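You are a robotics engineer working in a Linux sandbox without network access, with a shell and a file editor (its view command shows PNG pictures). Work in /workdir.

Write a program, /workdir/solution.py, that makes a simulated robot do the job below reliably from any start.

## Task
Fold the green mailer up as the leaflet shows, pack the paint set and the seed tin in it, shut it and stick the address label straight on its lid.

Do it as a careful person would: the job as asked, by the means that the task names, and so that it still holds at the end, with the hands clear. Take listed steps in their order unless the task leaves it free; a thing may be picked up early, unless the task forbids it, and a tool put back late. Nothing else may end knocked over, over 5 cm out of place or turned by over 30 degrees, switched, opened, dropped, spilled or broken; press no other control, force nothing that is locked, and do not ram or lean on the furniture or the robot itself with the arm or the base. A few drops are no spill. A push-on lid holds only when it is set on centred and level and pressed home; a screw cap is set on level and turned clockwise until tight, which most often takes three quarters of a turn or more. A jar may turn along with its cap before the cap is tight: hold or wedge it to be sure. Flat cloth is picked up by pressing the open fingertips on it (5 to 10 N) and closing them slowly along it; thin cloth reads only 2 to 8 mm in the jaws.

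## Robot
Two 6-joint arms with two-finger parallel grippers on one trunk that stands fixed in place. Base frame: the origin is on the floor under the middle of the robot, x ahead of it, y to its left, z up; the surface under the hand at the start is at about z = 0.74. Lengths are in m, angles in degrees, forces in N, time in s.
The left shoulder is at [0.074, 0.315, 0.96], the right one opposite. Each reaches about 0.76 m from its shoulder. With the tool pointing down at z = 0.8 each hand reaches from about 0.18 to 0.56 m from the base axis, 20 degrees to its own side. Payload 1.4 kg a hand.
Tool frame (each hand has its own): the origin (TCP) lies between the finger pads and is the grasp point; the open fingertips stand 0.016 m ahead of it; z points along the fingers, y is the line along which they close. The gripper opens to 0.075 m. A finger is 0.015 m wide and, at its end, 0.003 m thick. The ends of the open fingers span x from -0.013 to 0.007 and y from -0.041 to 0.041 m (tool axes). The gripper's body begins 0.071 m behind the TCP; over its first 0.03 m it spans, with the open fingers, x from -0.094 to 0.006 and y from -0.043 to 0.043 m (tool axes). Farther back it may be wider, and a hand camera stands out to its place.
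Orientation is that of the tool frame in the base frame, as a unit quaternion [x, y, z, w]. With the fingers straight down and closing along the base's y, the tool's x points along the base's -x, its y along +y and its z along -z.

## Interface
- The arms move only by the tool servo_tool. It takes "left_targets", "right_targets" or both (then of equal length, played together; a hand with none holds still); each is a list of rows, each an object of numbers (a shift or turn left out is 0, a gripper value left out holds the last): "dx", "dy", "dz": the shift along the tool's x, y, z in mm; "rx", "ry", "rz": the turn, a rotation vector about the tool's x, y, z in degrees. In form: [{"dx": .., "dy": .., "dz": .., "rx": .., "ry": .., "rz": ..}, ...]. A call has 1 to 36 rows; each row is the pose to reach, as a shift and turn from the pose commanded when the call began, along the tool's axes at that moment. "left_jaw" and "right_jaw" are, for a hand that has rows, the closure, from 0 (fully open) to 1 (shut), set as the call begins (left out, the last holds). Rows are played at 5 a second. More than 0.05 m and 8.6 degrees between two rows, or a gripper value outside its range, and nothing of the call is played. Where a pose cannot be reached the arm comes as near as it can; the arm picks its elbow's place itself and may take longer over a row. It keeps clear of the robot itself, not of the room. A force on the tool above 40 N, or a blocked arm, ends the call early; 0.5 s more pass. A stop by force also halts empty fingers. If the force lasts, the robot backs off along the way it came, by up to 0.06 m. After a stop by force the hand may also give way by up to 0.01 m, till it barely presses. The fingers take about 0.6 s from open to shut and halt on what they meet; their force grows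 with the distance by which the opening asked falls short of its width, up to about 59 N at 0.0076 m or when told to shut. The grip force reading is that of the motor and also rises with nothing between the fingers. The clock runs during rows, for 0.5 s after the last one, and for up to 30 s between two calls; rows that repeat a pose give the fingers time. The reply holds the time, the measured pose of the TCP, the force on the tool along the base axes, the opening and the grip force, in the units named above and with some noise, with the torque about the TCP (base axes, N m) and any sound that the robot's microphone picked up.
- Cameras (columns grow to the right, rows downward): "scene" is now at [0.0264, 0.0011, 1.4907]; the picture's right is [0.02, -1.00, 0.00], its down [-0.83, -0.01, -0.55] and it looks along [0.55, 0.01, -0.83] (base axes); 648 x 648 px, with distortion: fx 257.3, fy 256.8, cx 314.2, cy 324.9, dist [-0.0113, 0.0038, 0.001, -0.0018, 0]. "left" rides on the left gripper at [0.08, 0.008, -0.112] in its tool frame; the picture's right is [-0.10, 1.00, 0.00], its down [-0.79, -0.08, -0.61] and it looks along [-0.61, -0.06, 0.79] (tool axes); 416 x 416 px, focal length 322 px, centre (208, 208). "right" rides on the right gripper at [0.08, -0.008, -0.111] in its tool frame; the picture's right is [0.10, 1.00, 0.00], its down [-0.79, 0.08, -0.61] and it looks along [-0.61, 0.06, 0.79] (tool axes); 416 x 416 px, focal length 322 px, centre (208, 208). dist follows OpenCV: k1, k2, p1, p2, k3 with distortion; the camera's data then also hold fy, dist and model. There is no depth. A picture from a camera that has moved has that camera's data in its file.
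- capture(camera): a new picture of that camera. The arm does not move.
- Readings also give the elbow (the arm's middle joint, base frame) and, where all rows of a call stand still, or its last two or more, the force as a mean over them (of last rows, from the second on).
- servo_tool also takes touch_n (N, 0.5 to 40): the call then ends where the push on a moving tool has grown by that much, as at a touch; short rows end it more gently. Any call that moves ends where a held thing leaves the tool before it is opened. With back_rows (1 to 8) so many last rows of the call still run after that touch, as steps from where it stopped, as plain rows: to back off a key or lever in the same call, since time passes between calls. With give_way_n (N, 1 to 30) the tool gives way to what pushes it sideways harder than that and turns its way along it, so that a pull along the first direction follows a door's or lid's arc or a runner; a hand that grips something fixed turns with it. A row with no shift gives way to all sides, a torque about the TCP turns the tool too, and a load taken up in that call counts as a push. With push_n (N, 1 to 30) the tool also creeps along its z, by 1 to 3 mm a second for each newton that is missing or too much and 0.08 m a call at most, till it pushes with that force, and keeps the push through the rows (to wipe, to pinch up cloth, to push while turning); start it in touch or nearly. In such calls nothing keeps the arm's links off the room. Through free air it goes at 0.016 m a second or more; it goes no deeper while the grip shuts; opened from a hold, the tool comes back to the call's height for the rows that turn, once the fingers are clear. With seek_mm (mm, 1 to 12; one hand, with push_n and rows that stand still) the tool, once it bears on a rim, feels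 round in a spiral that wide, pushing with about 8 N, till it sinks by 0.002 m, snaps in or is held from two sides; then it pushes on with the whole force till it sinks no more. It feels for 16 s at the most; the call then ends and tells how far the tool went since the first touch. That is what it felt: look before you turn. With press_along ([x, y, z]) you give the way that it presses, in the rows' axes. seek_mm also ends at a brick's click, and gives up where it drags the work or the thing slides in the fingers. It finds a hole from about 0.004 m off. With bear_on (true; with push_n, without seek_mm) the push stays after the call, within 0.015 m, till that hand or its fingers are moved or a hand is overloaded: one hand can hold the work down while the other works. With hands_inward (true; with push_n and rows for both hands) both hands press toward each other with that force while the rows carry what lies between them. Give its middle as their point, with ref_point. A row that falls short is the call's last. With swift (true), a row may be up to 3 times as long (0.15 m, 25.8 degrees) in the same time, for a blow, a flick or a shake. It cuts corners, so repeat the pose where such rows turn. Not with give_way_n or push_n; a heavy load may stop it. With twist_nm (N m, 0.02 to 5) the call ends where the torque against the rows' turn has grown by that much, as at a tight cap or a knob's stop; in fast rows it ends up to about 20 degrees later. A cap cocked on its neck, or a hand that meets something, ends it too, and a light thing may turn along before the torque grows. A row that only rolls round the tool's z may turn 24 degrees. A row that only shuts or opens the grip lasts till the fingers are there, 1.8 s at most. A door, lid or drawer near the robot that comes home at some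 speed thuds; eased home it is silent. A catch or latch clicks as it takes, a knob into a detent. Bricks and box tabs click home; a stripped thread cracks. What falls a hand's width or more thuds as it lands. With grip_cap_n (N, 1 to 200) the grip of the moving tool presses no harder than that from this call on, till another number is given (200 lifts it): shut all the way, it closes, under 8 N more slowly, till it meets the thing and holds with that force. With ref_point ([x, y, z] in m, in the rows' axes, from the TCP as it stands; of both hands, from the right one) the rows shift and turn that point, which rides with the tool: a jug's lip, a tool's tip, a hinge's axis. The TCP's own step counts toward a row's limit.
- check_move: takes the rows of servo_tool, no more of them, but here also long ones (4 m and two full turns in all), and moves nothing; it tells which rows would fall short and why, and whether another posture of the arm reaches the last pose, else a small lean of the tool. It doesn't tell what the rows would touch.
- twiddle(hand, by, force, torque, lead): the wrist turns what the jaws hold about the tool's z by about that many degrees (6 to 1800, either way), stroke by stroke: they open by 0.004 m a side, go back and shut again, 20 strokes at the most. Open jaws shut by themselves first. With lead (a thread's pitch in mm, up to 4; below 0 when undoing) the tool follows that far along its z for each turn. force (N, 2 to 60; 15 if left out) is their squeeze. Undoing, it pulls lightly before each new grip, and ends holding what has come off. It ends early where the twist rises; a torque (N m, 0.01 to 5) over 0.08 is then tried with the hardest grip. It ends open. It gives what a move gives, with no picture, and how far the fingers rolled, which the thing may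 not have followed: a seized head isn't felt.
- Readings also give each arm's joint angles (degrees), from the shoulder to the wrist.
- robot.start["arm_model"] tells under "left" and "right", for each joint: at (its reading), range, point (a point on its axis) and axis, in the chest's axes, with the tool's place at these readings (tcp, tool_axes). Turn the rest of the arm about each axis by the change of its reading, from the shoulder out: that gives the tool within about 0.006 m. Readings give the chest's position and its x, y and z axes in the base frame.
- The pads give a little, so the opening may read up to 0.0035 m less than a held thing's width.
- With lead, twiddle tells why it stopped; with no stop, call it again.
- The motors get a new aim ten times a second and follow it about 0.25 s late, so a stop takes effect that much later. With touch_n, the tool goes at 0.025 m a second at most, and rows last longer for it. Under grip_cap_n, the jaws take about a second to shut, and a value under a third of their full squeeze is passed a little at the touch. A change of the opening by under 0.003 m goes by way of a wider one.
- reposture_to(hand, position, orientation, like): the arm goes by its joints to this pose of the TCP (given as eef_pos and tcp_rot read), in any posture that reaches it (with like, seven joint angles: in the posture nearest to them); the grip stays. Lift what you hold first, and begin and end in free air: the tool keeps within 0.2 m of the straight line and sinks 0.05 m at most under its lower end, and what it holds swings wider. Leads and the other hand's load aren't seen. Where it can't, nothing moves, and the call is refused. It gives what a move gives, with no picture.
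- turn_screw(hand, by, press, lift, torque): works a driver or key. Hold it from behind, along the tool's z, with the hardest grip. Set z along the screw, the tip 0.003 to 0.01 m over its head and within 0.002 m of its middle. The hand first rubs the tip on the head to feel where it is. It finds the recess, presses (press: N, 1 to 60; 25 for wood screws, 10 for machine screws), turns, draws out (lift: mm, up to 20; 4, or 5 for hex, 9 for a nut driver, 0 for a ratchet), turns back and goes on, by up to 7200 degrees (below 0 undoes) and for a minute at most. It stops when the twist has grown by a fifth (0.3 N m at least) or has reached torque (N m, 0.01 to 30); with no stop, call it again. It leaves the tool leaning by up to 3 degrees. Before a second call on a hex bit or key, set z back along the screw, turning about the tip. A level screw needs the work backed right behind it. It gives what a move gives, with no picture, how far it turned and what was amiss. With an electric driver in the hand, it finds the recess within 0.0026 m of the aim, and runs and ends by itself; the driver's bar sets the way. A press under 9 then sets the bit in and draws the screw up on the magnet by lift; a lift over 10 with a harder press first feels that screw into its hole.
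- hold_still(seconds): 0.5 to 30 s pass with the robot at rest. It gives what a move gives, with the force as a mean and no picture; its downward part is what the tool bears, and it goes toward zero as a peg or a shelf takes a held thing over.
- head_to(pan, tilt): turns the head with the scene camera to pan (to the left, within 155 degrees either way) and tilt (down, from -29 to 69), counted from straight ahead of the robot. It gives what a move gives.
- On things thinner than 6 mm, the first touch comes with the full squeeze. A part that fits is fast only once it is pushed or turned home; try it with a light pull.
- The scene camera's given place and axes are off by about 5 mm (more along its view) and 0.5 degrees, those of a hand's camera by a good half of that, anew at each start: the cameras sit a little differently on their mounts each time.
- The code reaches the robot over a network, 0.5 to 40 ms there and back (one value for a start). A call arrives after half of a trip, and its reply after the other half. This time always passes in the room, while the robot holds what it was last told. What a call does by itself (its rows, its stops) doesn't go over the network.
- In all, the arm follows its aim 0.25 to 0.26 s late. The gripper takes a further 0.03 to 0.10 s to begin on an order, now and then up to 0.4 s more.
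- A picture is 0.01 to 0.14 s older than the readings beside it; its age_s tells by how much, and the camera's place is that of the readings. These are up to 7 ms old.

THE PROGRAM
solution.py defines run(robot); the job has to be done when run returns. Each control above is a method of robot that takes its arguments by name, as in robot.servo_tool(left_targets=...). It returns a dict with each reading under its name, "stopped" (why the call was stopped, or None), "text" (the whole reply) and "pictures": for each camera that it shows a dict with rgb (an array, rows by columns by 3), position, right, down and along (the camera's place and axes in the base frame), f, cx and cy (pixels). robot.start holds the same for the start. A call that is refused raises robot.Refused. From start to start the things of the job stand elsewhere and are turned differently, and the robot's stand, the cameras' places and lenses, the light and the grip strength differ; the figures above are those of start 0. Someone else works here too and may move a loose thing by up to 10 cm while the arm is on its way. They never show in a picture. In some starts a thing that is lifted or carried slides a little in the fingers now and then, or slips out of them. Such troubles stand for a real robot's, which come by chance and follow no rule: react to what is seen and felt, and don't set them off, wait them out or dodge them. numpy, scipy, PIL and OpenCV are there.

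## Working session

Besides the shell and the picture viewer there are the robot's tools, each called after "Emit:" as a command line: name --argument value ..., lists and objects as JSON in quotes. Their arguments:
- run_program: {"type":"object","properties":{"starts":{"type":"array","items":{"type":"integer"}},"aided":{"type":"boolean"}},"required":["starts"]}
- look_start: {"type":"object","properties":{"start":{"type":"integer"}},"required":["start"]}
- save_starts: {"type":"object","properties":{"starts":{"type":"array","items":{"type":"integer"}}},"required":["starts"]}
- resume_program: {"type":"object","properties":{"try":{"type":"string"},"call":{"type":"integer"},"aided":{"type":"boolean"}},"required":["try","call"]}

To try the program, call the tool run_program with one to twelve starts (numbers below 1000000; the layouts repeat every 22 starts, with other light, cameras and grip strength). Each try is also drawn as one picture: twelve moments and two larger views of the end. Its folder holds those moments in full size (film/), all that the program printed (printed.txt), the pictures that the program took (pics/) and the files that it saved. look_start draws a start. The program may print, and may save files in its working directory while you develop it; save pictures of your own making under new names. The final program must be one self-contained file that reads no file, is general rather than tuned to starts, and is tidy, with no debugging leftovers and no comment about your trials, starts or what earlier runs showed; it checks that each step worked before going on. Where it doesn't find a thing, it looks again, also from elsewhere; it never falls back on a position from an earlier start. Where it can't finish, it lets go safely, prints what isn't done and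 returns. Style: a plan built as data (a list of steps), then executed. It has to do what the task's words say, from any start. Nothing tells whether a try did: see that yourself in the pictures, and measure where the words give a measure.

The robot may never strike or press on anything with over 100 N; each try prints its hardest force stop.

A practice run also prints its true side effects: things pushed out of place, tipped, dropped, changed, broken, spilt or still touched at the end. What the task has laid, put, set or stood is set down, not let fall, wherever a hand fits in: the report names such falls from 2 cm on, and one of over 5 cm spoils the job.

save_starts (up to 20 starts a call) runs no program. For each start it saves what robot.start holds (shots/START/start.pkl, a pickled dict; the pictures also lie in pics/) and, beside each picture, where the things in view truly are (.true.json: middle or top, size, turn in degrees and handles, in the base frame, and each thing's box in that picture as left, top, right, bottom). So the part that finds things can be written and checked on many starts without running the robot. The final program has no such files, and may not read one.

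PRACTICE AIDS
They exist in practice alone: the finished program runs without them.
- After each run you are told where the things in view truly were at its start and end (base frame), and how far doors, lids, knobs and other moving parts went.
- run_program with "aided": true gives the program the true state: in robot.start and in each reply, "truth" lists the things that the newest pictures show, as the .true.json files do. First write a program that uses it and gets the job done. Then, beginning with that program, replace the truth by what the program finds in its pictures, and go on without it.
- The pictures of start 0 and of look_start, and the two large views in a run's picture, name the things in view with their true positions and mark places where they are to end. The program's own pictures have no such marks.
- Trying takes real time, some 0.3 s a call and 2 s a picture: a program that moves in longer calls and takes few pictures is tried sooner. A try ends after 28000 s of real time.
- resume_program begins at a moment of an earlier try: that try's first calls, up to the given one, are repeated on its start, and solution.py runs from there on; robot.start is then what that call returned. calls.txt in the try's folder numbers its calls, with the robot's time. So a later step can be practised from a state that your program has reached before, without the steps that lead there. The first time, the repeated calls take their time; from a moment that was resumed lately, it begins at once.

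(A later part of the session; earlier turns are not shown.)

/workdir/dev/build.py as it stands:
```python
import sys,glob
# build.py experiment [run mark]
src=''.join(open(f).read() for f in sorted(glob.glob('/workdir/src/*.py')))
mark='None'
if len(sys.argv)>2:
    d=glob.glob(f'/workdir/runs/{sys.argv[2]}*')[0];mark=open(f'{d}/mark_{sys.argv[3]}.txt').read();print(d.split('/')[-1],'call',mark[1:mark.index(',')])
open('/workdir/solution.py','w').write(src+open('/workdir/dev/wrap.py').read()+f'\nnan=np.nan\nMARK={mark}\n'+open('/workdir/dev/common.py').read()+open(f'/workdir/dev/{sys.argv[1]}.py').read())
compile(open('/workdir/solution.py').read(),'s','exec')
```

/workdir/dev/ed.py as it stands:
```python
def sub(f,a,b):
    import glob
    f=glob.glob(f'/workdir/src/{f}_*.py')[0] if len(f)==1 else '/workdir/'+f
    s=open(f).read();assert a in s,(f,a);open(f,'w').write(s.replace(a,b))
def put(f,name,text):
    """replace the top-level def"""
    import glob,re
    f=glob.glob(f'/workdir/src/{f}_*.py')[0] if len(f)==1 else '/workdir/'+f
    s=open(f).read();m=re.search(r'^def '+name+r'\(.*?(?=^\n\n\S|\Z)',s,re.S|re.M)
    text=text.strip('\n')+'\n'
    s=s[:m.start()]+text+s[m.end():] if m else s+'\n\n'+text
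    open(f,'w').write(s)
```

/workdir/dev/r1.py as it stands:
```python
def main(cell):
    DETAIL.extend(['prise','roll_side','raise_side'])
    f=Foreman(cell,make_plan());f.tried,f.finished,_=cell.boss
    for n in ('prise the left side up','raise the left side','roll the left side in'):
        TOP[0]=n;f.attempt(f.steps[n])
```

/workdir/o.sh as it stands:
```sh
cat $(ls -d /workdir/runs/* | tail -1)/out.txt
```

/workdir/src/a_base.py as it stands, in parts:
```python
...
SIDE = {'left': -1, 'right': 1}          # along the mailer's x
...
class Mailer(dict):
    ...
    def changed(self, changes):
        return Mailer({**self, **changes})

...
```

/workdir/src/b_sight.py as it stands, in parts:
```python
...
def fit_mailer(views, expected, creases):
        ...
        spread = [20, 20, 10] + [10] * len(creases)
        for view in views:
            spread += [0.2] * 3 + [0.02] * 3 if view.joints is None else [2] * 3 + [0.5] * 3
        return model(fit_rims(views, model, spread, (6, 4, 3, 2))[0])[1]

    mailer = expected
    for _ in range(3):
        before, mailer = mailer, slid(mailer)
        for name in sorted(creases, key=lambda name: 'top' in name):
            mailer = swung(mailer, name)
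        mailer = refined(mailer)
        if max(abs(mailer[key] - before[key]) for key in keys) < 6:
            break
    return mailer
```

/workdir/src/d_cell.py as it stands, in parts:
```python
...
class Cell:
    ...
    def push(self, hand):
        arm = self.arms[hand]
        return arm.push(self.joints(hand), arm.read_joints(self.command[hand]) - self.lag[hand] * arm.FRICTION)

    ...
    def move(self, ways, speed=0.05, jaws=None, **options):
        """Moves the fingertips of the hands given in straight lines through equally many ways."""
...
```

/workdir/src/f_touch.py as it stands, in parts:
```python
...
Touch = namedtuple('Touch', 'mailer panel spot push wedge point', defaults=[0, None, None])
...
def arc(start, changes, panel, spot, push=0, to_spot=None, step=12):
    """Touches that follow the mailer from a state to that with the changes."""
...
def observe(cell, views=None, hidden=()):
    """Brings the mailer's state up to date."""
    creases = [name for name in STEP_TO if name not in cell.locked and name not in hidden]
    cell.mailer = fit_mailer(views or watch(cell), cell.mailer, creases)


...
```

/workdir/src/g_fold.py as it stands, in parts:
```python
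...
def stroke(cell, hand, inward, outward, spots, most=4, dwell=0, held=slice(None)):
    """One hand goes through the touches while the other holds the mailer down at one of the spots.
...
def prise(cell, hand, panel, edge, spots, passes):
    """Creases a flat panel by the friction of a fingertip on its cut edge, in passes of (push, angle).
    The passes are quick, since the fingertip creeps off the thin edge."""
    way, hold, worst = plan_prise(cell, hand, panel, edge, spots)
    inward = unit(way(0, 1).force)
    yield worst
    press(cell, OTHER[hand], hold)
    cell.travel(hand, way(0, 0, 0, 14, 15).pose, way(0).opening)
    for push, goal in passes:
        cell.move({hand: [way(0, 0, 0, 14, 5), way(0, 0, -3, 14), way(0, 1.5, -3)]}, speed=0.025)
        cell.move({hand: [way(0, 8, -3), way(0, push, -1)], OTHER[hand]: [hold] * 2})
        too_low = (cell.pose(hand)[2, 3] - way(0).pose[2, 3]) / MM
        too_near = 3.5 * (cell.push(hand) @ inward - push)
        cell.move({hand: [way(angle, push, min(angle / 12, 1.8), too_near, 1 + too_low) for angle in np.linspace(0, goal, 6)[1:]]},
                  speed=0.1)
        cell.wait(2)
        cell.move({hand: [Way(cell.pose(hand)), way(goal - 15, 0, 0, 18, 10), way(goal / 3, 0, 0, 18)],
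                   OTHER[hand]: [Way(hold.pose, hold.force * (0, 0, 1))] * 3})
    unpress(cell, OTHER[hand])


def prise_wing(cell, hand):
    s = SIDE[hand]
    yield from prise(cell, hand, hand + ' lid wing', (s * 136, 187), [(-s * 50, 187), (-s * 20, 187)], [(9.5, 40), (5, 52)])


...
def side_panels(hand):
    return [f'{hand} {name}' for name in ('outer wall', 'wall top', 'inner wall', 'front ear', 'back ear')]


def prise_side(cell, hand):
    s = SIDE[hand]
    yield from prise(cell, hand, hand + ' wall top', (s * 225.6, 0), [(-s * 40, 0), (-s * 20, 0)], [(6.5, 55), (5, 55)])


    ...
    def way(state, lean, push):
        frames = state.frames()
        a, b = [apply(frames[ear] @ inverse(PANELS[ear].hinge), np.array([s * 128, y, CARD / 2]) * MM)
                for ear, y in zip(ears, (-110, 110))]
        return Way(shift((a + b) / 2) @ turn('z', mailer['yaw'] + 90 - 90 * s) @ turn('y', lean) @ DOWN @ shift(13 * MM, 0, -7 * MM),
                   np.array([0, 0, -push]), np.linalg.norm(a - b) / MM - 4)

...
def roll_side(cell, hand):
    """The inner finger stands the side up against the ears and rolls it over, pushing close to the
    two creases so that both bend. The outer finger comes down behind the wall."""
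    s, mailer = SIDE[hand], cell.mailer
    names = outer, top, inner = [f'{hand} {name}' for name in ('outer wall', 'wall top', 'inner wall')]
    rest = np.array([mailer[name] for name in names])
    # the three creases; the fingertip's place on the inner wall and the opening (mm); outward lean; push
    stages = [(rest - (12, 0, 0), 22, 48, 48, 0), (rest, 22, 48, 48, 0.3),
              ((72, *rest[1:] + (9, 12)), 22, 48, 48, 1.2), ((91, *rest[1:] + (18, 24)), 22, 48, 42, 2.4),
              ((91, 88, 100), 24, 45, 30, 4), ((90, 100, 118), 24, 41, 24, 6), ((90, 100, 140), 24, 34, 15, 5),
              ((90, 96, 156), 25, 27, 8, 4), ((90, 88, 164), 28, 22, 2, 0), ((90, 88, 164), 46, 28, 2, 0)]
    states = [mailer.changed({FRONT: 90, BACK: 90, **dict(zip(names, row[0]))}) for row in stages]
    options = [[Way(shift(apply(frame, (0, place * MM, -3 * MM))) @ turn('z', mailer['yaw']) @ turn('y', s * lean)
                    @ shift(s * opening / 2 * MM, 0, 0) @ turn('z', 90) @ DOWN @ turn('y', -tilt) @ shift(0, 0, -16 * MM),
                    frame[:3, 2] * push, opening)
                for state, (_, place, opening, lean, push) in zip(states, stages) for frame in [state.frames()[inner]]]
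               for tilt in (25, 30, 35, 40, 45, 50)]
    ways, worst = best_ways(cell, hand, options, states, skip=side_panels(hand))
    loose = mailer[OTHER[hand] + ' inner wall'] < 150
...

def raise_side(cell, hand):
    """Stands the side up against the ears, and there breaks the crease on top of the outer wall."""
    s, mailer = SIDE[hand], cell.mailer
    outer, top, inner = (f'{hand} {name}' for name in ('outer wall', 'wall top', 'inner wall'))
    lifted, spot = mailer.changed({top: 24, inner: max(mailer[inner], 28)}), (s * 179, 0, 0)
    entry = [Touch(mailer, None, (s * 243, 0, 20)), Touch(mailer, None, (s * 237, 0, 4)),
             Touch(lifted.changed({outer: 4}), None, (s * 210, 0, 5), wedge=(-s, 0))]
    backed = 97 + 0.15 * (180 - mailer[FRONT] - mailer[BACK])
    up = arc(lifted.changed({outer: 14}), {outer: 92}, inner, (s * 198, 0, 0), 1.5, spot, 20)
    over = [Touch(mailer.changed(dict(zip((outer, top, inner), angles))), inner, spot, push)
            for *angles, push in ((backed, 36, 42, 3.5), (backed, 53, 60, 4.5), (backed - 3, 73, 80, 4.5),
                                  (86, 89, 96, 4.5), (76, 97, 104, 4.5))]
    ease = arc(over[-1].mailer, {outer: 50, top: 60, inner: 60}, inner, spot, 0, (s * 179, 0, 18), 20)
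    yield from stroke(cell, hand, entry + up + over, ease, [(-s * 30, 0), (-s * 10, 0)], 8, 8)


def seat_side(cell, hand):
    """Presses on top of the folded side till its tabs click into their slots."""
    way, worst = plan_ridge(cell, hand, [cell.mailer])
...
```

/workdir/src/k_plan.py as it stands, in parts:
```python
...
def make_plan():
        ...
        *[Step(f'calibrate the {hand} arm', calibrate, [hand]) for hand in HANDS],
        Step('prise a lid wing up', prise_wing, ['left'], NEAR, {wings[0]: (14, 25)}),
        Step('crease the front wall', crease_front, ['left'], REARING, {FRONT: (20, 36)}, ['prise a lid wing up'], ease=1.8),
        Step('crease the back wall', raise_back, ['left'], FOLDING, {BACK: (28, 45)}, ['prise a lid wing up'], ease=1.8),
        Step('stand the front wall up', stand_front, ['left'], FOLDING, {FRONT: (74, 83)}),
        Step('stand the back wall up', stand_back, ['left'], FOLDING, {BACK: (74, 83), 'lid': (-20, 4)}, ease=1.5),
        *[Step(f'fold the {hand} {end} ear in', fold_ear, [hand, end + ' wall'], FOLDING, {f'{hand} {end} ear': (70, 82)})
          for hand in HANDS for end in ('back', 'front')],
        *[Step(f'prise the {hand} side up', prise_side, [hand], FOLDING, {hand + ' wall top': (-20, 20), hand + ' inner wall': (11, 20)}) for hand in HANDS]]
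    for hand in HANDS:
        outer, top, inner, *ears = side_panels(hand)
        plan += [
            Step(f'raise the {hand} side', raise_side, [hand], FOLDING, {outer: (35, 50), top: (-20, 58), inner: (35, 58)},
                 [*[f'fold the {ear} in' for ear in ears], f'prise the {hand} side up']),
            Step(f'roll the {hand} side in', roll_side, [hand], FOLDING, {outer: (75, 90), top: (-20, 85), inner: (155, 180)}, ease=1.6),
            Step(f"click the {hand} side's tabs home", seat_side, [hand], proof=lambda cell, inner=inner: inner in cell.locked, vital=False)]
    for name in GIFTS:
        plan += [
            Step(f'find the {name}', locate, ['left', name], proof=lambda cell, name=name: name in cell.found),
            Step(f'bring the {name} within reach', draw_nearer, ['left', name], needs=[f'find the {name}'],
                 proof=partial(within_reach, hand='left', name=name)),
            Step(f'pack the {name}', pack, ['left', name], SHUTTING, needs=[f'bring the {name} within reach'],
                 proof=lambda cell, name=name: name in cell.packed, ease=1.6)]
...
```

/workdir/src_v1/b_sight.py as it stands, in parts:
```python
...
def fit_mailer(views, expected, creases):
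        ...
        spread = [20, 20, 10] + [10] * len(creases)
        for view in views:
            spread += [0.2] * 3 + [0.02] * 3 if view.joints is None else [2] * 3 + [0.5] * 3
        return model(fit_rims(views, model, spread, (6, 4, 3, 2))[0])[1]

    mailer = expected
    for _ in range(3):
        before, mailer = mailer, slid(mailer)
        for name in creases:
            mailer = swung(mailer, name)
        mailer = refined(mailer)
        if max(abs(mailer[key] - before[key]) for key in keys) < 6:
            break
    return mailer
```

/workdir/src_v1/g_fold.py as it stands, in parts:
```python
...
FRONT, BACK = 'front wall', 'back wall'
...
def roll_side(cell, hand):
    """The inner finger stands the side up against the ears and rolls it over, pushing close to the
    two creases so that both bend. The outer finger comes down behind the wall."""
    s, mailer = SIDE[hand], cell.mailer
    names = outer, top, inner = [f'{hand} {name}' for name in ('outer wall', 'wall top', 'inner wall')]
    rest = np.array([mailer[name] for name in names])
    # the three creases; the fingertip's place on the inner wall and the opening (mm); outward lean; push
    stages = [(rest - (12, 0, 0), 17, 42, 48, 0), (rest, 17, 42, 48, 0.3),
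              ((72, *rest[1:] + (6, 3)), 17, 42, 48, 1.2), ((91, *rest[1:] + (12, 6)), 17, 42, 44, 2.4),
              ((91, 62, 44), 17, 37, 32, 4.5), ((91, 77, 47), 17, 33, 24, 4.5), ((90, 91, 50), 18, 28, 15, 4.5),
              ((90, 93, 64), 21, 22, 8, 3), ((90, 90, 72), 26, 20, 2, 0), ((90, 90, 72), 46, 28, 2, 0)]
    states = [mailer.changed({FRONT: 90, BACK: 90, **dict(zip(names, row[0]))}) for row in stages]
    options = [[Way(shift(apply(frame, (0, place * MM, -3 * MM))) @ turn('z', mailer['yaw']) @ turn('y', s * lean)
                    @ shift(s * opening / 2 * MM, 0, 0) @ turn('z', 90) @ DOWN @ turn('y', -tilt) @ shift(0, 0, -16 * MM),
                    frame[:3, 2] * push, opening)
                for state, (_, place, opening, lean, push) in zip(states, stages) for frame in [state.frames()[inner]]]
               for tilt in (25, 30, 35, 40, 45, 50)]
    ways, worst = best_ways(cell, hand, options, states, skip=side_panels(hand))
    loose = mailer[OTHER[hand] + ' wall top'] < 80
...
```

```bash
cd /workdir; python3 - <<'E'
import sys;sys.path.insert(0,'dev')
from ed import *
G='src/g_fold.py'
sub('f',"if name not in cell.locked and","if 'top' not in name and name not in cell.locked and")
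sub('b',"for name in sorted(creases, key=lambda name: 'top' in name):","for name in creases:")
sub(G,"""in passes of (push, angle).
    The passes are quick, since the fingertip creeps off the thin edge.\"\"\"""","""in passes of (push, angle).
    Once the edge stands a little off the table, the pad gets a better hold and needs less push.\"\"\"""")
sub(G,"[(6.5, 55), (5, 55)]","[(11, 36), (5, 50)]")
sub(G,"[(9.5, 40), (5, 52)]","[(11, 32), (5, 50)]")
sub(G,"""        cell.move({hand: [way(angle, push, min(angle / 12, 1.8), too_near, 1 + too_low) for angle in np.linspace(0, goal, 6)[1:]]},
                  speed=0.1)""","""        cell.move({hand: [way(angle, push, min(angle / 12, 1.8), too_near, 1 + too_low) for angle in np.linspace(0, goal, 7)[1:]]})""")
sub(G,"""    stages = [(rest - (12, 0, 0), 22, 48, 48, 0), (rest, 22, 48, 48, 0.3),
              ((72, *rest[1:] + (9, 12)), 22, 48, 48, 1.2), ((91, *rest[1:] + (18, 24)), 22, 48, 42, 2.4),
              ((91, 88, 100), 24, 45, 30, 4), ((90, 100, 118), 24, 41, 24, 6), ((90, 100, 140), 24, 34, 15, 5),
              ((90, 96, 156), 25, 27, 8, 4), ((90, 88, 164), 28, 22, 2, 0), ((90, 88, 164), 46, 28, 2, 0)]""",
"""    stages = [(rest - (12, 0, 0), 17, 42, 48, 0), (rest, 17, 42, 48, 0.3),
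              ((72, *rest[1:] + (6, 9)), 17, 42, 48, 1.2), ((91, *rest[1:] + (12, 18)), 17, 42, 44, 2.4),
              ((91, 62, 106), 16, 37, 32, 4.5), ((91, 77, 124), 16, 33, 24, 4.5), ((90, 91, 141), 17, 28, 15, 4.5),
              ((90, 93, 157), 21, 22, 8, 3), ((90, 90, 162), 26, 20, 2, 0), ((90, 90, 162), 46, 28, 2, 0)]""")
put(G,'raise_side','''
def raise_side(cell, hand):
    """Stands the side up against the ears. The fingers then wipe over it, starting so near the crease
    on top of the outer wall that this one breaks before the next one gives."""
    s, mailer = SIDE[hand], cell.mailer
    names = outer, top, inner = side_panels(hand)[:3]
    lifted = mailer.changed({top: 4, inner: max(mailer[inner], 28)})
    entry = [Touch(mailer, None, (s * 243, 0, 20)), Touch(mailer, None, (s * 237, 0, 4)),
             Touch(lifted.changed({outer: 4}), None, (s * 210, 0, 5), wedge=(-s, 0))]
    backed = 96 + 0.15 * (180 - mailer[FRONT] - mailer[BACK])
    up = arc(lifted.changed({outer: 14}), {outer: 50}, inner, (s * 198, 0, 0), 1.5, (s * 170, 0, 0), 20)
    up += arc(lifted.changed({outer: 68}), {outer: 92}, outer, (s * 154, 0, 0), 2, step=25)
    over = [Touch(mailer.changed(dict(zip(names, angles))), inner, (s * x, 0, 0), push)
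            for *angles, x, push in ((backed, 8, 30, 163, 3.5), (backed, 28, 55, 166, 5), (backed, 46, 76, 170, 6),
                                     (backed - 4, 60, 94, 173, 6), (84, 70, 106, 174, 6), (72, 74, 110, 174, 6))]
    ease = arc(over[-1].mailer, {outer: 50, top: 40, inner: 65}, inner, over[-1].spot, 0, (s * 178, 0, 18), 20)
    yield from stroke(cell, hand, entry + up + over, ease, [(-s * 30, 0), (-s * 10, 0)], 9, 8)
''')
sub(G,"names = outer, top, inner = [f'{hand} {name}' for name in ('outer wall', 'wall top', 'inner wall')]","names = outer, top, inner = side_panels(hand)[:3]")
sub('k',"{hand + ' wall top': (-20, 20), hand + ' inner wall': (11, 20)})","{hand + ' inner wall': (11, 20)})")
sub('k',"{outer: (35, 50), top: (-20, 58), inner: (35, 58)}","{outer: (35, 50), top: (0, 40), inner: (40, 64)}")
sub('k',"top: (-20, 85)","top: (0, 80)")
sub('dev/r1.py',"'prise',","")
E
python3 dev/build.py r1 071_start8 644;  OMP_NUM_THREADS=1 timeout 250 python3 dev/fake.py | grep -v ' \.' | cut -c1-200 | tail -12
```

```text
071_start8 call 644
  strain 0.2 
  seen F=-2 tuck=0 Lo=-6 Lt=40 Rbe=8 Ri=5 |
  seen F=-6 Lo=-2 Lt=0 Rfe=-4 Rbe=-0 Ri=-7 |
  FAILED
== 103s #746 roll_side left 
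  strain 12.4 (2s)
While trying to roll the left side in: the hands have no room for it
  at prepare
  seen F=-11 B=-4 lid=4 Lfe=13 Lo=-6 Li=4 Ro=-3 Ri=-2 |
  seen Lfe=8 Lo=-2 Ri=-6 |
  FAILED
 cpu 24
```

Emit:
resume_program --try "071_start8" --call 644 --aided true

```text
start 8: the program ran to its end; ended at 1332 s after 164 calls; force stops 0; side effects: none; picture: runs/075_start8/film.png
truly, at the start (base frame, m): green mailer middle [0.446, 0.103, 0.741], turned -83.0 degrees; paint set middle [0.489, 0.442, 0.758], turned 47.0 degrees; green mailer inside top [0.45, 0.104, 0.743], turned -83.0 degrees; seed tin middle [0.555, 0.381, 0.758], turned 47.0 degrees; address label middle [0.46, -0.293, 0.815], turned -103.0 degrees; green mailer right front ear middle [0.373, -0.021, 0.741], turned to -0.0 degrees (shut 90.0, open 0.0); green mailer front wall middle [0.359, 0.093, 0.741], turned to 0.0 degrees (shut 90.0, open 0.0); green mailer right outer wall middle [0.461, -0.021, 0.741], turned to -0.0 degrees (shut 90.0, open 0.0); green mailer right wall top middle [0.465, -0.055, 0.741], turned to 0.0 degrees (shut 90.0, open 0.0); green mailer right inner wall middle [0.469, -0.089, 0.741], turned to 0.0 degrees (shut 90.0, open 0.0); green mailer left front ear middle [0.346, 0.207, 0.741], turned to -0.0 degrees (shut 90.0, open 0.0); green mailer right back ear middle [0.545, -0.001, 0.741], turned to 0.0 degrees (shut 90.0, open 0.0); green mailer left outer wall middle [0.431, 0.227, 0.741], turned to -0.0 degrees (shut 90.0, open 0.0); green mailer back wall middle [0.533, 0.114, 0.741], turned to -0.0 degrees (shut 90.0, open 0.0); gift board middle [0.524, 0.409, 0.744], turned 47.0 degrees; green mailer left wall top middle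 [0.427, 0.262, 0.741], turned to 0.0 degrees (shut 90.0, open 0.0)
truly, at the end (base frame, m): green mailer middle [0.421, -0.052, 0.741], turned -94.0 degrees; paint set middle [0.489, 0.442, 0.758], turned 47.0 degrees; green mailer inside top [0.425, -0.052, 0.743], turned -94.0 degrees; seed tin middle [0.555, 0.381, 0.758], turned 47.0 degrees; address label middle [0.46, -0.293, 0.815], turned -103.0 degrees; green mailer right lid wing middle [0.488, -0.162, 0.858], turned to 0.1 degrees (shut 90.0, open 0.0); green mailer left inner wall middle [0.43, 0.093, 0.827], turned to 17.6 degrees (shut 90.0, open 0.0); green mailer tuck flap middle [0.508, -0.058, 0.94], turned to 0.1 degrees (shut 90.0, open 0.0); green mailer right front ear middle [0.38, -0.14, 0.774], turned to 88.7 degrees (shut 90.0, open 0.0); green mailer left wall top middle [0.43, 0.081, 0.795], turned to 1.4 degrees (shut 90.0, open 0.0); green mailer lid middle [0.495, -0.057, 0.858], turned to -0.6 degrees (shut 90.0, open 0.0); green mailer right back ear middle [0.451, -0.145, 0.775], turned to 86.6 degrees (shut 90.0, open 0.0); green mailer left lid wing middle [0.493, 0.047, 0.86], turned to 23.0 degrees (shut 90.0, open 0.0); green mailer right wall top middle [0.41, -0.211, 0.742], turned to 0.4 degrees (shut 90.0, open 0.0); green mailer right outer wall middle [0.413, -0.177, 0.742], turned to 0.0 degrees (shut 90.0, open 0.0); green mailer right inner wall middle [0.408, -0.246, 0.742], turned to 0.3 degrees (shut 90.0, open 0.0)
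truly, parts that move: green mailer right front ear turns from 90 (shut) to 0 (open) degrees: -0 at the start, -0 to 125 on the way, 88.7 at the end; green mailer front wall turns from 90 (shut) to 0 (open) degrees: 0 at the start, 0 to 87.8 on the way, 83.6 at the end; green mailer right outer wall turns from 90 (shut) to 0 (open) degrees: -0 at the start, -0 to 0.2 on the way, 0 at the end; green mailer right wall top turns from 90 (shut) to 0 (open) degrees: 0 at the start, 0 to 0.6 on the way, 0.4 at the end; green mailer right inner wall turns from 90 (shut) to 0 (open) degrees: 0 at the start, 0 to 0.4 on the way, 0.3 at the end; green mailer left front ear turns from 90 (shut) to 0 (open) degrees: -0 at the start, -0 to 147.4 on the way, 88 at the end; green mailer right back ear turns from 90 (shut) to 0 (open) degrees: 0 at the start, 0 to 129.8 on the way, 86.6 at the end; green mailer left outer wall turns from 90 (shut) to 0 (open) degrees: -0 at the start, -0 to 103.2 on the way, 75.3 at the end
```

```bash
cd /workdir; sh o.sh | sed 's/ r\[[^w]*w0//' | cut -c1-130
```

```text
== 1157s #644 prise_side left 
  strain 0.1 
1170 #650  .press 
1177 #654  .prise l[-214,1,5] e[-9,-4,0] F[3.2,0.5,-4.7] w42 
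1179 #656  .prise l[-195,1,8] e[11,-3,2] F[10.6,0.3,-1.7] w43 
1181 #658  .prise l[-179,0,47] e[11,-4,-1] F[9.3,-0.1,-3.8] w43 
1183 #660  .wait l[-178,0,47] e[11,-4,-1] F[9.3,-0.1,-3.7] w43 x=403 yaw=-89 F=79 B=73 Lfe=88 Lbe=82 Lt=14 Li=38 Rfe=88 Rbe=86
1187 #662  .prise l[-222,3,23] e[-1,-2,-1] F[0.1,-0.0,0.3] w42 
1189 #664  .prise l[-205,1,6] e[0,-3,0] F[1.9,0.3,-3.5] w42 
1190 #666  .prise l[-193,2,8] e[12,-2,2] F[3.4,0.3,-1.5] w43 
1192 #668  .prise l[-169,1,55] e[6,-3,-1] F[3.8,-0.2,-1.7] w42 
1195 #670  .wait l[-169,1,55] e[6,-3,-1] F[3.7,-0.2,-1.7] w42 Lo=2 Li=51 Lw=24
1198 #672  .prise l[-220,4,30] e[-1,0,0] F[0.0,-0.0,0.1] w42 
1200 #674  .unpress 
  seen x=403 yaw=-89 F=79 B=73 tuck=5 Lfe=86 Lbe=81 Li=18 Lw=23 Rfe=88 Rbe=85 Ri=-5 | Ri-6
== 1216s #683 raise_side left 
raise_side strain 0.25 hold [lean20@-60 cam@-76] [30.  0.] push [lean60@-167 cam@-84] [lean70@-158 cam@-70] [lean60@-154 cam@-70]
  strain 0.3 
1236 #690  .press Lo=0
1241 #695  .follow l[-236,-1,7] e[1,-1,-1] F[-0.8,-0.6,0.7] w0 Lt=0 Li=16
1242 #698  .follow l[-211,-1,9] e[-1,-1,1] F[0.7,0.1,-0.2] w0 Li=18
1244 #701  .follow l[-189,0,40] e[1,0,2] F[0.7,-0.1,1.0] w0 Lo=14 Lt=6 Li=30
1245 #704  .follow l[-167,-1,55] e[0,0,1] F[1.5,0.2,0.2] w0 Lo=30 Li=32
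1246 #707  .follow l[-145,0,64] e[0,0,3] F[2.2,0.3,-0.4] w0 Lo=50 Li=26
1248 #710  .follow l[-117,-1,67] e[4,-1,11] F[1.7,0.1,-1.7] w0 Lo=73 Lt=2 Li=20
1249 #713  .follow l[-96,-1,65] e[0,-1,3] F[2.1,0.6,-1.2] w0 Lfe=90 Lbe=90 Lo=90
1250 #716  .follow l[-89,-1,66] e[-6,-1,-7] F[6.6,0.9,-1.6] w0 Lfe=126 Lbe=111 Lo=96
1251 #719  .follow l[-84,-2,62] e[-6,-2,-13] F[5.9,0.0,-5.7] w0 F=74 B=70 Lfe=145 Lbe=133 Lo=100
1252 #722  .follow l[-84,-3,50] e[-15,-3,-23] F[7.1,1.0,-6.0] w0 F=71 Lfe=147 Lbe=142 Lo=103 Li=18
1253 #725  .follow l[-90,-5,43] e[-20,-5,-27] F[4.4,0.5,-3.5] w0 B=68 Lfe=128 Lbe=124 Lo=100
1254 #728  .follow l[-94,-4,51] e[-12,-4,-19] F[1.9,-0.3,1.1] w0 Lfe=99 Lbe=98 Lo=93
1255 #731  .follow l[-99,0,67] e[-3,0,-3] F[0.8,-0.0,0.6] w0 Lfe=89 Lbe=89 Lo=89
1263 #735  .wait l[-99,0,67] e[-3,0,-3] F[1.2,0.1,0.4] w0 
1265 #738  .stroke l[-149,0,79] e[-1,0,-1] F[0.1,-0.4,-0.3] w0 Lbe=84 Lo=53
1268 #741  .unpress 
  seen F=70 B=68 Lo=50 Lt=40 Ri=-0 | Lt+39
  seen Lo=53 Lt=0 |
  FAILED
== 1277s #748 roll_side left 
  strain 0.5 
1285 #753  .roll_side r[79,0,68] e[1,-1,-1] F[-0.5,0.3,-5.8] w75 Rbe=89
1292 #758  .follow l[-157,-2,59] e[1,-1,1] F[-0.8,-1.3,1.4] w42 Lo=55
1294 #761  .follow l[-128,-2,72] e[1,0,1] F[-0.0,-0.6,0.9] w42 Lo=76
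1295 #764  .follow l[-100,-1,74] e[-1,0,1] F[2.2,0.7,-1.8] w42 Lfe=101 Lbe=100 Lo=94 Lt=4 Li=24
1297 #767  .roll_side r[76,1,64] e[-2,1,5] F[0.5,0.0,-8.2] w48 Lfe=103 Lbe=106 Li=27 Rfe=92 Rbe=94
1298 #770  .follow l[-103,9,57] e[-16,10,0] F[2.0,-0.4,-5.9] w37 x=406 y=-8 yaw=-91 B=85 Lfe=96 Lo=91 Lt=1 Li=18 Rfe=95 Rbe=101
1299 #773  .follow l[-121,-25,23] e[-34,-24,-31] F[1.0,2.1,-3.4] w32 Lfe=89 Lbe=89 Lo=87
1300 #776  .follow l[-112,-16,33] e[-24,-15,-17] F[1.1,1.8,-1.3] w27 Lo=90
1302 #779  .follow l[-103,-8,38] e[-16,-6,-8] F[2.6,1.7,-1.5] w22 x=409 y=-19 F=82 B=87 Lfe=90 Lt=3 Li=20 Rfe=105 Rbe=114
1303 #782  .follow l[-102,-6,39] e[-17,-4,-2] F[2.5,2.1,-2.3] w20 y=-22 yaw=-93 Rfe=108 Rbe=117
1304 #785  .follow l[-94,5,32] e[-10,7,10] F[2.6,2.6,-5.4] w27 x=415 y=-37 yaw=-95 F=86 Rfe=119 Rbe=128
1316 #791  .wait l[-87,-1,24] e[-4,1,2] F[1.2,1.5,-2.8] w0 r[82,5,54] e[4,5,-5] F[0.3,-1.4,-5.7] w29 Li=18 Lw=16
1320 #796  .unpress l[-84,-1,94] e[-1,0,1] F[0.1,0.2,-0.6] w30 y=-44 F=88 Lt=2 Lw=18 Rfe=125 Rbe=130
1322 #799  .unpress r[78,1,85] e[0,1,1] F[-0.3,0.1,-0.2] w29 x=417 y=-50 F=84 B=83 Lfe=88 Lbe=87 Lo=78 Li=21 Lw=23 Rfe=89 Rbe=87
  seen x=420 y=-53 yaw=-94 F=82 B=81 Lfe=91 Lo=49 Lt=80 | Lt+79
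  seen Lfe=87 Lo=53 Lt=0 |
  FAILED
```

```bash
cd /workdir; python3 - <<'E'
import sys;sys.path.insert(0,'dev')
from ed import *
G='src/g_fold.py'
put(G,'raise_side','''
def raise_side(cell, hand):
    """Stands the side up against the ears. The fingers then wipe over it, starting so near the crease
    on top of the outer wall that this one breaks before the next one gives."""
    s, mailer = SIDE[hand], cell.mailer
    names = outer, top, inner = side_panels(hand)[:3]
    lifted = mailer.changed({top: 4, inner: max(mailer[inner], 28)})
    entry = [Touch(mailer, None, (s * 243, 0, 20)), Touch(mailer, None, (s * 237, 0, 4)),
             Touch(lifted.changed({outer: 4}), None, (s * 210, 0, 5), wedge=(-s, 0))]
    up = arc(lifted.changed({outer: 14}), {outer: 88}, inner, (s * 192, 0, 0), 1.5, (s * 171, 0, 0), 20)
    over = [Touch(mailer.changed(dict(zip(names, angles))), inner, (s * x, 0, 0), push)
            for *angles, x, push in ((93, 9, 40, 174, 4), (94, 18, 58, 175, 6.5), (94, 36, 76, 176, 7),
                                     (92, 55, 94, 177, 7), (88, 70, 108, 178, 7), (80, 74, 112, 176, 7))]
    ease = arc(over[-1].mailer, {outer: 50, top: 40, inner: 65}, inner, over[-1].spot, 0, (s * 178, 0, 18), 20)
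    yield from stroke(cell, hand, entry + up + over, ease, [(-s * 30, 0), (-s * 10, 0)], 10, 8)
''')
sub('k',"{hand + ' inner wall': (11, 20)})","{hand + ' inner wall': (10, 18)})")
sub(G,"[(11, 36), (5, 50)]","[(11, 38), (5, 54)]")
E
python3 dev/build.py r1 071_start8 644
```

```text
071_start8 call 644
```

Emit:
resume_program --try "071_start8" --call 644 --aided true

```text
start 8: the program ran to its end; ended at 1335 s after 164 calls; force stops 0; side effects: none; picture: runs/076_start8/film.png
truly, at the start (base frame, m): green mailer middle [0.446, 0.103, 0.741], turned -83.0 degrees; paint set middle [0.489, 0.442, 0.758], turned 47.0 degrees; green mailer inside top [0.45, 0.104, 0.743], turned -83.0 degrees; seed tin middle [0.555, 0.381, 0.758], turned 47.0 degrees; address label middle [0.46, -0.293, 0.815], turned -103.0 degrees; green mailer right front ear middle [0.373, -0.021, 0.741], turned to -0.0 degrees (shut 90.0, open 0.0); green mailer front wall middle [0.359, 0.093, 0.741], turned to 0.0 degrees (shut 90.0, open 0.0); green mailer right outer wall middle [0.461, -0.021, 0.741], turned to -0.0 degrees (shut 90.0, open 0.0); green mailer right wall top middle [0.465, -0.055, 0.741], turned to 0.0 degrees (shut 90.0, open 0.0); green mailer right inner wall middle [0.469, -0.089, 0.741], turned to 0.0 degrees (shut 90.0, open 0.0); green mailer left front ear middle [0.346, 0.207, 0.741], turned to -0.0 degrees (shut 90.0, open 0.0); green mailer right back ear middle [0.545, -0.001, 0.741], turned to 0.0 degrees (shut 90.0, open 0.0); green mailer left outer wall middle [0.431, 0.227, 0.741], turned to -0.0 degrees (shut 90.0, open 0.0); green mailer back wall middle [0.533, 0.114, 0.741], turned to -0.0 degrees (shut 90.0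, open 0.0); gift board middle [0.524, 0.409, 0.744], turned 47.0 degrees; green mailer left wall top middle [0.427, 0.262, 0.741], turned to 0.0 degrees (shut 90.0, open 0.0)
truly, at the end (base frame, m): green mailer middle [0.416, -0.04, 0.741], turned -92.0 degrees; paint set middle [0.489, 0.442, 0.758], turned 47.0 degrees; green mailer inside top [0.42, -0.04, 0.743], turned -92.0 degrees; seed tin middle [0.555, 0.381, 0.758], turned 47.0 degrees; address label middle [0.46, -0.293, 0.815], turned -103.0 degrees; green mailer left inner wall middle [0.42, 0.1, 0.828], turned to 22.5 degrees (shut 90.0, open 0.0); green mailer right lid wing middle [0.487, -0.147, 0.858], turned to 0.1 degrees (shut 90.0, open 0.0); green mailer left wall top middle [0.42, 0.094, 0.794], turned to 7.7 degrees (shut 90.0, open 0.0); green mailer tuck flap middle [0.503, -0.043, 0.94], turned to 0.1 degrees (shut 90.0, open 0.0); green mailer right front ear middle [0.378, -0.129, 0.774], turned to 88.7 degrees (shut 90.0, open 0.0); green mailer left lid wing middle [0.484, 0.061, 0.86], turned to 23.0 degrees (shut 90.0, open 0.0); green mailer right back ear middle [0.449, -0.132, 0.775], turned to 86.7 degrees (shut 90.0, open 0.0); green mailer lid middle [0.49, -0.042, 0.858], turned to -0.8 degrees (shut 90.0, open 0.0); green mailer left outer wall middle [0.419, 0.073, 0.767], turned to 52.1 degrees (shut 90.0, open 0.0); green mailer right wall top middle [0.411, -0.2, 0.742], turned to 0.4 degrees (shut 90.0, open 0.0); green mailer left front ear middle [0.384, 0.052, 0.774], turned to 88.0 degrees (shut 90.0, open 0.0)
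truly, parts that move: green mailer right front ear turns from 90 (shut) to 0 (open) degrees: -0 at the start, -0 to 127.4 on the way, 88.7 at the end; green mailer front wall turns from 90 (shut) to 0 (open) degrees: 0 at the start, 0 to 89.9 on the way, 83.9 at the end; green mailer right outer wall turns from 90 (shut) to 0 (open) degrees: -0 at the start, -0 to 2.3 on the way, -0 at the end; green mailer right wall top turns from 90 (shut) to 0 (open) degrees: 0 at the start, 0 to 0.6 on the way, 0.4 at the end; green mailer right inner wall turns from 90 (shut) to 0 (open) degrees: 0 at the start, 0 to 0.4 on the way, 0.4 at the end; green mailer left front ear turns from 90 (shut) to 0 (open) degrees: -0 at the start, -0 to 129.5 on the way, 88 at the end; green mailer right back ear turns from 90 (shut) to 0 (open) degrees: 0 at the start, 0 to 124.3 on the way, 86.7 at the end; green mailer left outer wall turns from 90 (shut) to 0 (open) degrees: -0 at the start, -0 to 97 on the way, 52.1 at the end
```

```bash
cd /workdir; sh o.sh | sed 's/ r\[[^w]*w0//' | grep -v '\.prise' | cut -c1-130
```

```text
== 1157s #644 prise_side left 
  strain 0.1 
1171 #650  .press 
1184 #660  .wait l[-178,1,48] e[9,-4,-1] F[9.1,-0.4,-4.0] w43 x=403 yaw=-89 F=79 B=73 Lfe=88 Lbe=82 Lt=14 Li=40 Rfe=88 Rbe=86
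1195 #670  .wait l[-164,1,58] e[7,-4,0] F[3.6,0.3,-2.6] w42 Lo=2 Li=60 Lw=24
1201 #674  .unpress 
  seen x=403 yaw=-89 F=79 B=73 tuck=5 Lfe=86 Lbe=81 Li=22 Lw=23 Rfe=88 Rbe=85 Ri=-4 | Ri-5
== 1218s #683 raise_side left 
raise_side strain 0.25 hold [lean20@-60 cam@-76] [30.  0.] push [lean60@-167 cam@-84] [lean60@-167 cam@-76] [lean60@-167 cam@-68] 
  strain 0.3 
1237 #690  .press Lo=0
1242 #695  .follow l[-236,-1,7] e[1,-1,-1] F[-0.4,-0.2,0.3] w0 Lt=0 Li=21
1244 #698  .follow l[-209,-1,9] e[0,0,0] F[-0.2,-0.2,-0.0] w0 
1245 #701  .follow l[-184,-1,36] e[1,-1,2] F[0.9,0.6,0.9] w0 Lo=12 Lt=5 Li=34
1246 #704  .follow l[-168,-1,59] e[0,0,2] F[1.1,-0.6,0.3] w0 Lo=29 Lt=7 Li=38
1247 #707  .follow l[-146,0,75] e[0,0,2] F[1.7,-0.1,-0.6] w0 Lo=47
1248 #710  .follow l[-118,-1,86] e[3,0,5] F[1.2,0.2,-1.1] w0 Lo=67
1250 #713  .follow l[-93,-1,84] e[2,-1,4] F[0.9,0.1,-1.6] w0 Lbe=88 Lo=86 Li=36
1250 #716  .follow l[-83,-3,81] e[1,-2,-1] F[3.1,0.5,-2.9] w0 Lfe=104 Lbe=99 Lo=93 Lt=8 Li=39
1251 #719  .follow l[-79,-3,77] e[-1,-3,-3] F[4.1,0.3,-6.4] w0 Lfe=119 Lbe=106 Lo=95 Lt=13 Li=49
1252 #722  .follow l[-76,-3,75] e[-3,-3,-2] F[4.1,0.8,-9.2] w0 F=77 Lfe=130 Lbe=114 Lo=97 Lt=15 Li=51
1253 #725  .follow l[-75,-3,73] e[-5,-2,1] F[2.7,0.9,-12.2] w0 B=71 Lfe=127 Lt=19 Li=57
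1255 #728  .follow l[-75,-3,74] e[-2,-3,5] F[0.7,1.9,-13.3] w0 F=75 Lfe=122 Lbe=112 Lt=21 Li=60
1256 #731  .follow l[-91,-2,69] e[-7,-2,-1] F[2.4,1.7,-12.6] w0 Lfe=108 Lbe=104 Lo=95 Lt=12 Li=35
1264 #735  .wait l[-111,-15,32] e[-27,-15,-38] F[2.7,0.5,-3.4] w0 Lfe=88 Lbe=83 Lo=68 Lt=6 Li=28
1267 #738  .stroke l[-148,0,79] e[0,0,0] F[-0.2,0.0,0.5] w0 Lo=52
1270 #741  .unpress 
  seen F=75 B=70 Lo=50 Lt=40 Li=28 Ro=3 | Ri-6 Lt+34
  seen Lo=53 Lt=0 | Ri-7 Lt-6
  FAILED
== 1279s #748 roll_side left 
  strain 0.6 
1287 #753  .roll_side r[77,0,67] e[-1,-3,0] F[0.5,0.2,-5.4] w69 Rbe=89
1295 #758  .follow l[-156,-3,59] e[1,-1,1] F[0.2,0.2,0.2] w42 Lo=54
1297 #761  .follow l[-124,-2,72] e[3,-1,1] F[0.5,-0.1,-0.1] w42 Lo=76
1298 #764  .follow l[-99,-4,69] e[-2,-2,-2] F[3.1,2.0,-2.9] w42 Lfe=102 Lbe=100 Lo=93 Lt=11 Li=38
1300 #767  .roll_side r[77,0,61] e[-1,0,2] F[0.8,-0.5,-7.7] w39 Lbe=103 Lo=92 Lt=13 Li=42 Rfe=92 Rbe=92
1301 #770  .follow l[-104,17,63] e[-18,19,6] F[2.6,-1.8,-6.1] w36 y=-3 Lfe=98 Lbe=102 Li=36
1302 #773  .follow l[-105,17,67] e[-18,19,13] F[3.7,4.1,-12.0] w32 Lt=11 Li=34
1303 #776  .follow l[-149,-37,10] e[-62,-36,-41] F[-0.2,-0.5,1.0] w27 F=84 B=86 Lfe=88 Lbe=88 Lo=83 Lt=8
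1305 #779  .follow l[-106,-11,34] e[-19,-9,-12] F[2.5,0.8,0.3] w22 x=407 y=-15 yaw=-91 tilt=2 F=86 B=87 Lfe=90 Lbe=90 Lo=90 Li=29 
1306 #782  .follow l[-104,-11,33] e[-19,-9,-9] F[2.6,1.6,-0.5] w20 y=-20 tilt=0 Rfe=112 Rbe=114 Ro=1
1307 #785  .follow l[-100,-5,22] e[-17,-3,-1] F[2.8,2.6,-3.5] w28 x=411 y=-31 yaw=-93 F=89 Rfe=122 Rbe=121
1320 #791  .wait l[-87,-1,25] e[-4,0,2] F[1.2,2.0,-3.0] w0 r[81,3,54] e[3,3,-5] F[0.4,-1.0,-5.9] w29 Lw=17
1323 #796  .unpress l[-85,-1,93] e[-1,1,1] F[0.2,0.0,-0.4] w30 y=-38 Rfe=127 Rbe=124
1325 #799  .unpress r[78,0,84] e[0,0,0] F[0.1,-0.3,0.0] w29 x=414 y=-42 F=84 B=84 Lfe=88 Lbe=87 Lo=75 Li=32 Lw=23 Rfe=89 Rbe=87
  seen x=414 y=-42 F=83 B=81 Lfe=92 Lbe=85 Lt=80 Ro=0 Ri=0 | Lt+72
  seen Lt=0 | Lt-8
  FAILED
```

```bash
cd /workdir; python3 - <<'E'
import sys;sys.path.insert(0,'dev')
from ed import *
G='src/g_fold.py'
sub(G,"""((93, 9, 40, 174, 4), (94, 18, 58, 175, 6.5), (94, 36, 76, 176, 7),
                                     (92, 55, 94, 177, 7), (88, 70, 108, 178, 7), (80, 74, 112, 176, 7))]""",
"""((93, 9, 40, 174, 4), (95, 16, 54, 177, 6), (96, 30, 72, 181, 6),
                                     (96, 48, 92, 185, 5.5), (94, 62, 106, 186, 5), (88, 72, 116, 186, 4.5))]""")
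sub(G,"[(-s * 30, 0), (-s * 10, 0)], 10, 8)","[(-s * 30, 0), (-s * 10, 0)], 8, 8)")
sub(G,"[(11, 38), (5, 54)]","[(11, 38), (5, 50)]")
sub(G,"""    stages = [(rest - (12, 0, 0), 17, 42, 48, 0), (rest, 17, 42, 48, 0.3),
              ((72, *rest[1:] + (6, 9)), 17, 42, 48, 1.2), ((91, *rest[1:] + (12, 18)), 17, 42, 44, 2.4),
              ((91, 62, 106), 16, 37, 32, 4.5), ((91, 77, 124), 16, 33, 24, 4.5), ((90, 91, 141), 17, 28, 15, 4.5),
              ((90, 93, 157), 21, 22, 8, 3), ((90, 90, 162), 26, 20, 2, 0), ((90, 90, 162), 46, 28, 2, 0)]""",
"""    stages = [(rest - (12, 0, 0), 20, 45, 48, 0), (rest, 20, 45, 48, 0.3),
              ((72, *rest[1:] + (6, 9)), 20, 45, 48, 1.2), ((91, *rest[1:] + (12, 18)), 20, 45, 44, 2.4),
              ((91, 62, 106), 20, 41, 32, 4), ((91, 77, 124), 20, 37, 24, 4.5), ((90, 91, 141), 21, 31, 15, 4.5),
              ((90, 93, 157), 23, 24, 8, 3), ((90, 90, 162), 27, 21, 2, 0), ((90, 90, 162), 46, 28, 2, 0)]""")
E
python3 dev/build.py r1 071_start8 644
```

```text
071_start8 call 644
```

Emit:
resume_program --try "071_start8" --call 644 --aided true

```text
start 8: the program ran to its end; ended at 1331 s after 161 calls; force stops 0; side effects: none; picture: runs/077_start8/film.png
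truly, at the start (base frame, m): green mailer middle [0.446, 0.103, 0.741], turned -83.0 degrees; paint set middle [0.489, 0.442, 0.758], turned 47.0 degrees; green mailer inside top [0.45, 0.104, 0.743], turned -83.0 degrees; seed tin middle [0.555, 0.381, 0.758], turned 47.0 degrees; address label middle [0.46, -0.293, 0.815], turned -103.0 degrees; green mailer right front ear middle [0.373, -0.021, 0.741], turned to -0.0 degrees (shut 90.0, open 0.0); green mailer front wall middle [0.359, 0.093, 0.741], turned to 0.0 degrees (shut 90.0, open 0.0); green mailer right outer wall middle [0.461, -0.021, 0.741], turned to -0.0 degrees (shut 90.0, open 0.0); green mailer right wall top middle [0.465, -0.055, 0.741], turned to 0.0 degrees (shut 90.0, open 0.0); green mailer right inner wall middle [0.469, -0.089, 0.741], turned to 0.0 degrees (shut 90.0, open 0.0); green mailer left front ear middle [0.346, 0.207, 0.741], turned to -0.0 degrees (shut 90.0, open 0.0); green mailer right back ear middle [0.545, -0.001, 0.741], turned to 0.0 degrees (shut 90.0, open 0.0); green mailer left outer wall middle [0.431, 0.227, 0.741], turned to -0.0 degrees (shut 90.0, open 0.0); green mailer back wall middle [0.533, 0.114, 0.741], turned to -0.0 degrees (shut 90.0, open 0.0); gift board middle [0.524, 0.409, 0.744], turned 47.0 degrees; green mailer left wall top middle [0.427, 0.262, 0.741], turned to 0.0 degrees (shut 90.0, open 0.0)
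truly, at the end (base frame, m): green mailer middle [0.407, 0.004, 0.741], turned -89.0 degrees; paint set middle [0.489, 0.442, 0.758], turned 47.0 degrees; green mailer inside top [0.411, 0.004, 0.743], turned -89.0 degrees; seed tin middle [0.555, 0.381, 0.758], turned 47.0 degrees; address label middle [0.46, -0.293, 0.815], turned -103.0 degrees; green mailer left lid wing middle [0.459, 0.108, 0.86], turned to 23.7 degrees (shut 90.0, open 0.0); green mailer right lid wing middle [0.471, -0.1, 0.86], turned to 0.1 degrees (shut 90.0, open 0.0); green mailer left wall top middle [0.405, 0.094, 0.806], turned to 69.5 degrees (shut 90.0, open 0.0); green mailer left front ear middle [0.372, 0.093, 0.773], turned to 89.5 degrees (shut 90.0, open 0.0); green mailer left outer wall middle [0.405, 0.097, 0.773], turned to 89.8 degrees (shut 90.0, open 0.0); green mailer left inner wall middle [0.406, 0.09, 0.776], turned to 108.9 degrees (shut 90.0, open 0.0); green mailer left back ear middle [0.438, 0.094, 0.773], turned to 89.5 degrees (shut 90.0, open 0.0); green mailer right front ear middle [0.376, -0.087, 0.773], turned to 88.9 degrees (shut 90.0, open 0.0); green mailer tuck flap middle [0.475, 0.005, 0.942], turned to 0.1 degrees (shut 90.0, open 0.0); green mailer right inner wall middle [0.41, -0.19, 0.743], turned to 0.2 degrees (shut 90.0, open 0.0); green mailer right wall top middle [0.41, -0.156, 0.742], turned to 0.3 degrees (shut 90.0, open 0.0)
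truly, parts that move: green mailer right front ear turns from 90 (shut) to 0 (open) degrees: -0 at the start, -0 to 92.3 on the way, 88.9 at the end; green mailer front wall turns from 90 (shut) to 0 (open) degrees: 0 at the start, 0 to 87.4 on the way, 87.2 at the end; green mailer right outer wall turns from 90 (shut) to 0 (open) degrees: -0 at the start, -0 to 0.6 on the way, 0.6 at the end; green mailer right wall top turns from 90 (shut) to 0 (open) degrees: 0 at the start, 0 to 0.6 on the way, 0.3 at the end; green mailer right inner wall turns from 90 (shut) to 0 (open) degrees: 0 at the start, 0 to 0.4 on the way, 0.2 at the end; green mailer left front ear turns from 90 (shut) to 0 (open) degrees: -0 at the start, -0 to 125.6 on the way, 89.5 at the end; green mailer right back ear turns from 90 (shut) to 0 (open) degrees: 0 at the start, 0 to 90.8 on the way, 86.7 at the end; green mailer left outer wall turns from 90 (shut) to 0 (open) degrees: -0 at the start, -0 to 97.2 on the way, 89.8 at the end
```

```bash
cd /workdir; sh o.sh | sed 's/ r\[[^w]*w0//' | grep -v '\.prise' | cut -c1-130 | tail -n +18
```

```text
1250 #713  .follow l[-94,-2,84] e[2,-1,3] F[1.8,1.0,-1.1] w0 Lfe=89 Lbe=89 Lo=88 Li=26
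1251 #716  .follow l[-83,-3,82] e[1,-2,0] F[3.8,0.6,-3.6] w0 Lfe=109 Lbe=102 Lo=94 Lt=10 Li=35
1252 #719  .follow l[-77,-4,80] e[-1,-3,-2] F[4.4,0.4,-6.6] w0 Lfe=126 Lbe=110 Lo=96 Lt=17 Li=49
1253 #722  .follow l[-71,-4,71] e[-5,-4,-8] F[1.3,-0.6,-6.2] w0 F=76 Lfe=122 Lbe=112 Lt=54 Li=86
1254 #725  .follow l[-70,-4,68] e[-11,-4,-1] F[3.4,2.1,-10.8] w0 Lbe=115 Lt=57 Li=92
1255 #728  .follow l[-72,-4,66] e[-12,-4,2] F[3.1,3.5,-15.6] w0 F=74 Li=94
1264 #732  .wait l[-71,-4,66] e[-12,-4,3] F[2.9,3.4,-15.4] w0 Lbe=116
1266 #735  .stroke l[-150,-1,81] e[0,0,0] F[0.2,0.1,-0.7] w0 Lfe=88 Lbe=83 Lo=56 Lt=31 Li=51
1269 #738  .unpress 
  seen F=74 Lo=55 Lt=40 Li=49 | Ri-5 Lt+9
== 1279s #745 roll_side left 
  strain 0.5 
1285 #750  .roll_side r[79,-1,67] e[1,-2,-1] F[-0.5,0.4,-6.4] w67 Rfe=91 Rbe=90
1292 #755  .follow l[-142,-1,66] e[1,1,2] F[0.0,-0.2,0.1] w44 Lo=57
1293 #758  .follow l[-114,-2,69] e[1,0,0] F[0.1,-0.4,-0.2] w44 Lbe=85 Lo=78
1294 #761  .follow l[-85,-1,67] e[2,1,3] F[0.4,-0.2,-1.2] w45 Lfe=91 Lbe=91 Lo=89 Lt=44 Li=71
1295 #764  .roll_side r[78,0,62] e[0,0,3] F[-0.5,0.1,-8.6] w43 Lbe=89 Rfe=92
1296 #767  .follow l[-89,-3,52] e[-4,-1,-3] F[-0.2,0.9,-4.0] w41 Lt=81 Li=115
1297 #770  .follow l[-93,-3,48] e[-8,-1,-3] F[-0.6,1.7,-5.6] w37 Lfe=89 Lt=98 Li=135
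1299 #773  .follow l[-96,-2,44] e[-10,0,-3] F[-2.4,0.6,-4.0] w33 y=2 Li=150 Rfe=87 Rbe=85
1300 #776  .follow l[-92,-1,43] e[-5,1,-1] F[-1.4,1.0,-2.1] w25 y=6 Rfe=82 Rbe=79
1301 #779  .follow l[-91,-1,42] e[-5,1,1] F[1.2,0.9,-2.0] w21 Li=158
1302 #782  .follow l[-86,3,29] e[-3,5,6] F[1.5,1.6,-3.8] w28 F=87 B=88 Li=155
1315 #788  .wait l[-89,5,29] e[-6,6,7] F[2.0,1.6,-3.9] w8 r[79,1,58] e[1,1,-1] F[-0.1,-0.3,-7.4] w29 x=405 y=1 Lt=72 Li=180 Rfe=89
1319 #793  .unpress l[-86,-1,93] e[-2,1,1] F[0.3,0.0,-0.4] w29 Lt=70 Li=178
1320 #796  .unpress r[78,0,85] e[0,0,1] F[0.2,-0.3,-0.1] w30 
  seen F=87 B=87 Lbe=89 Lo=91 Lt=80 Li=187 | Li+9 Lt+10
```

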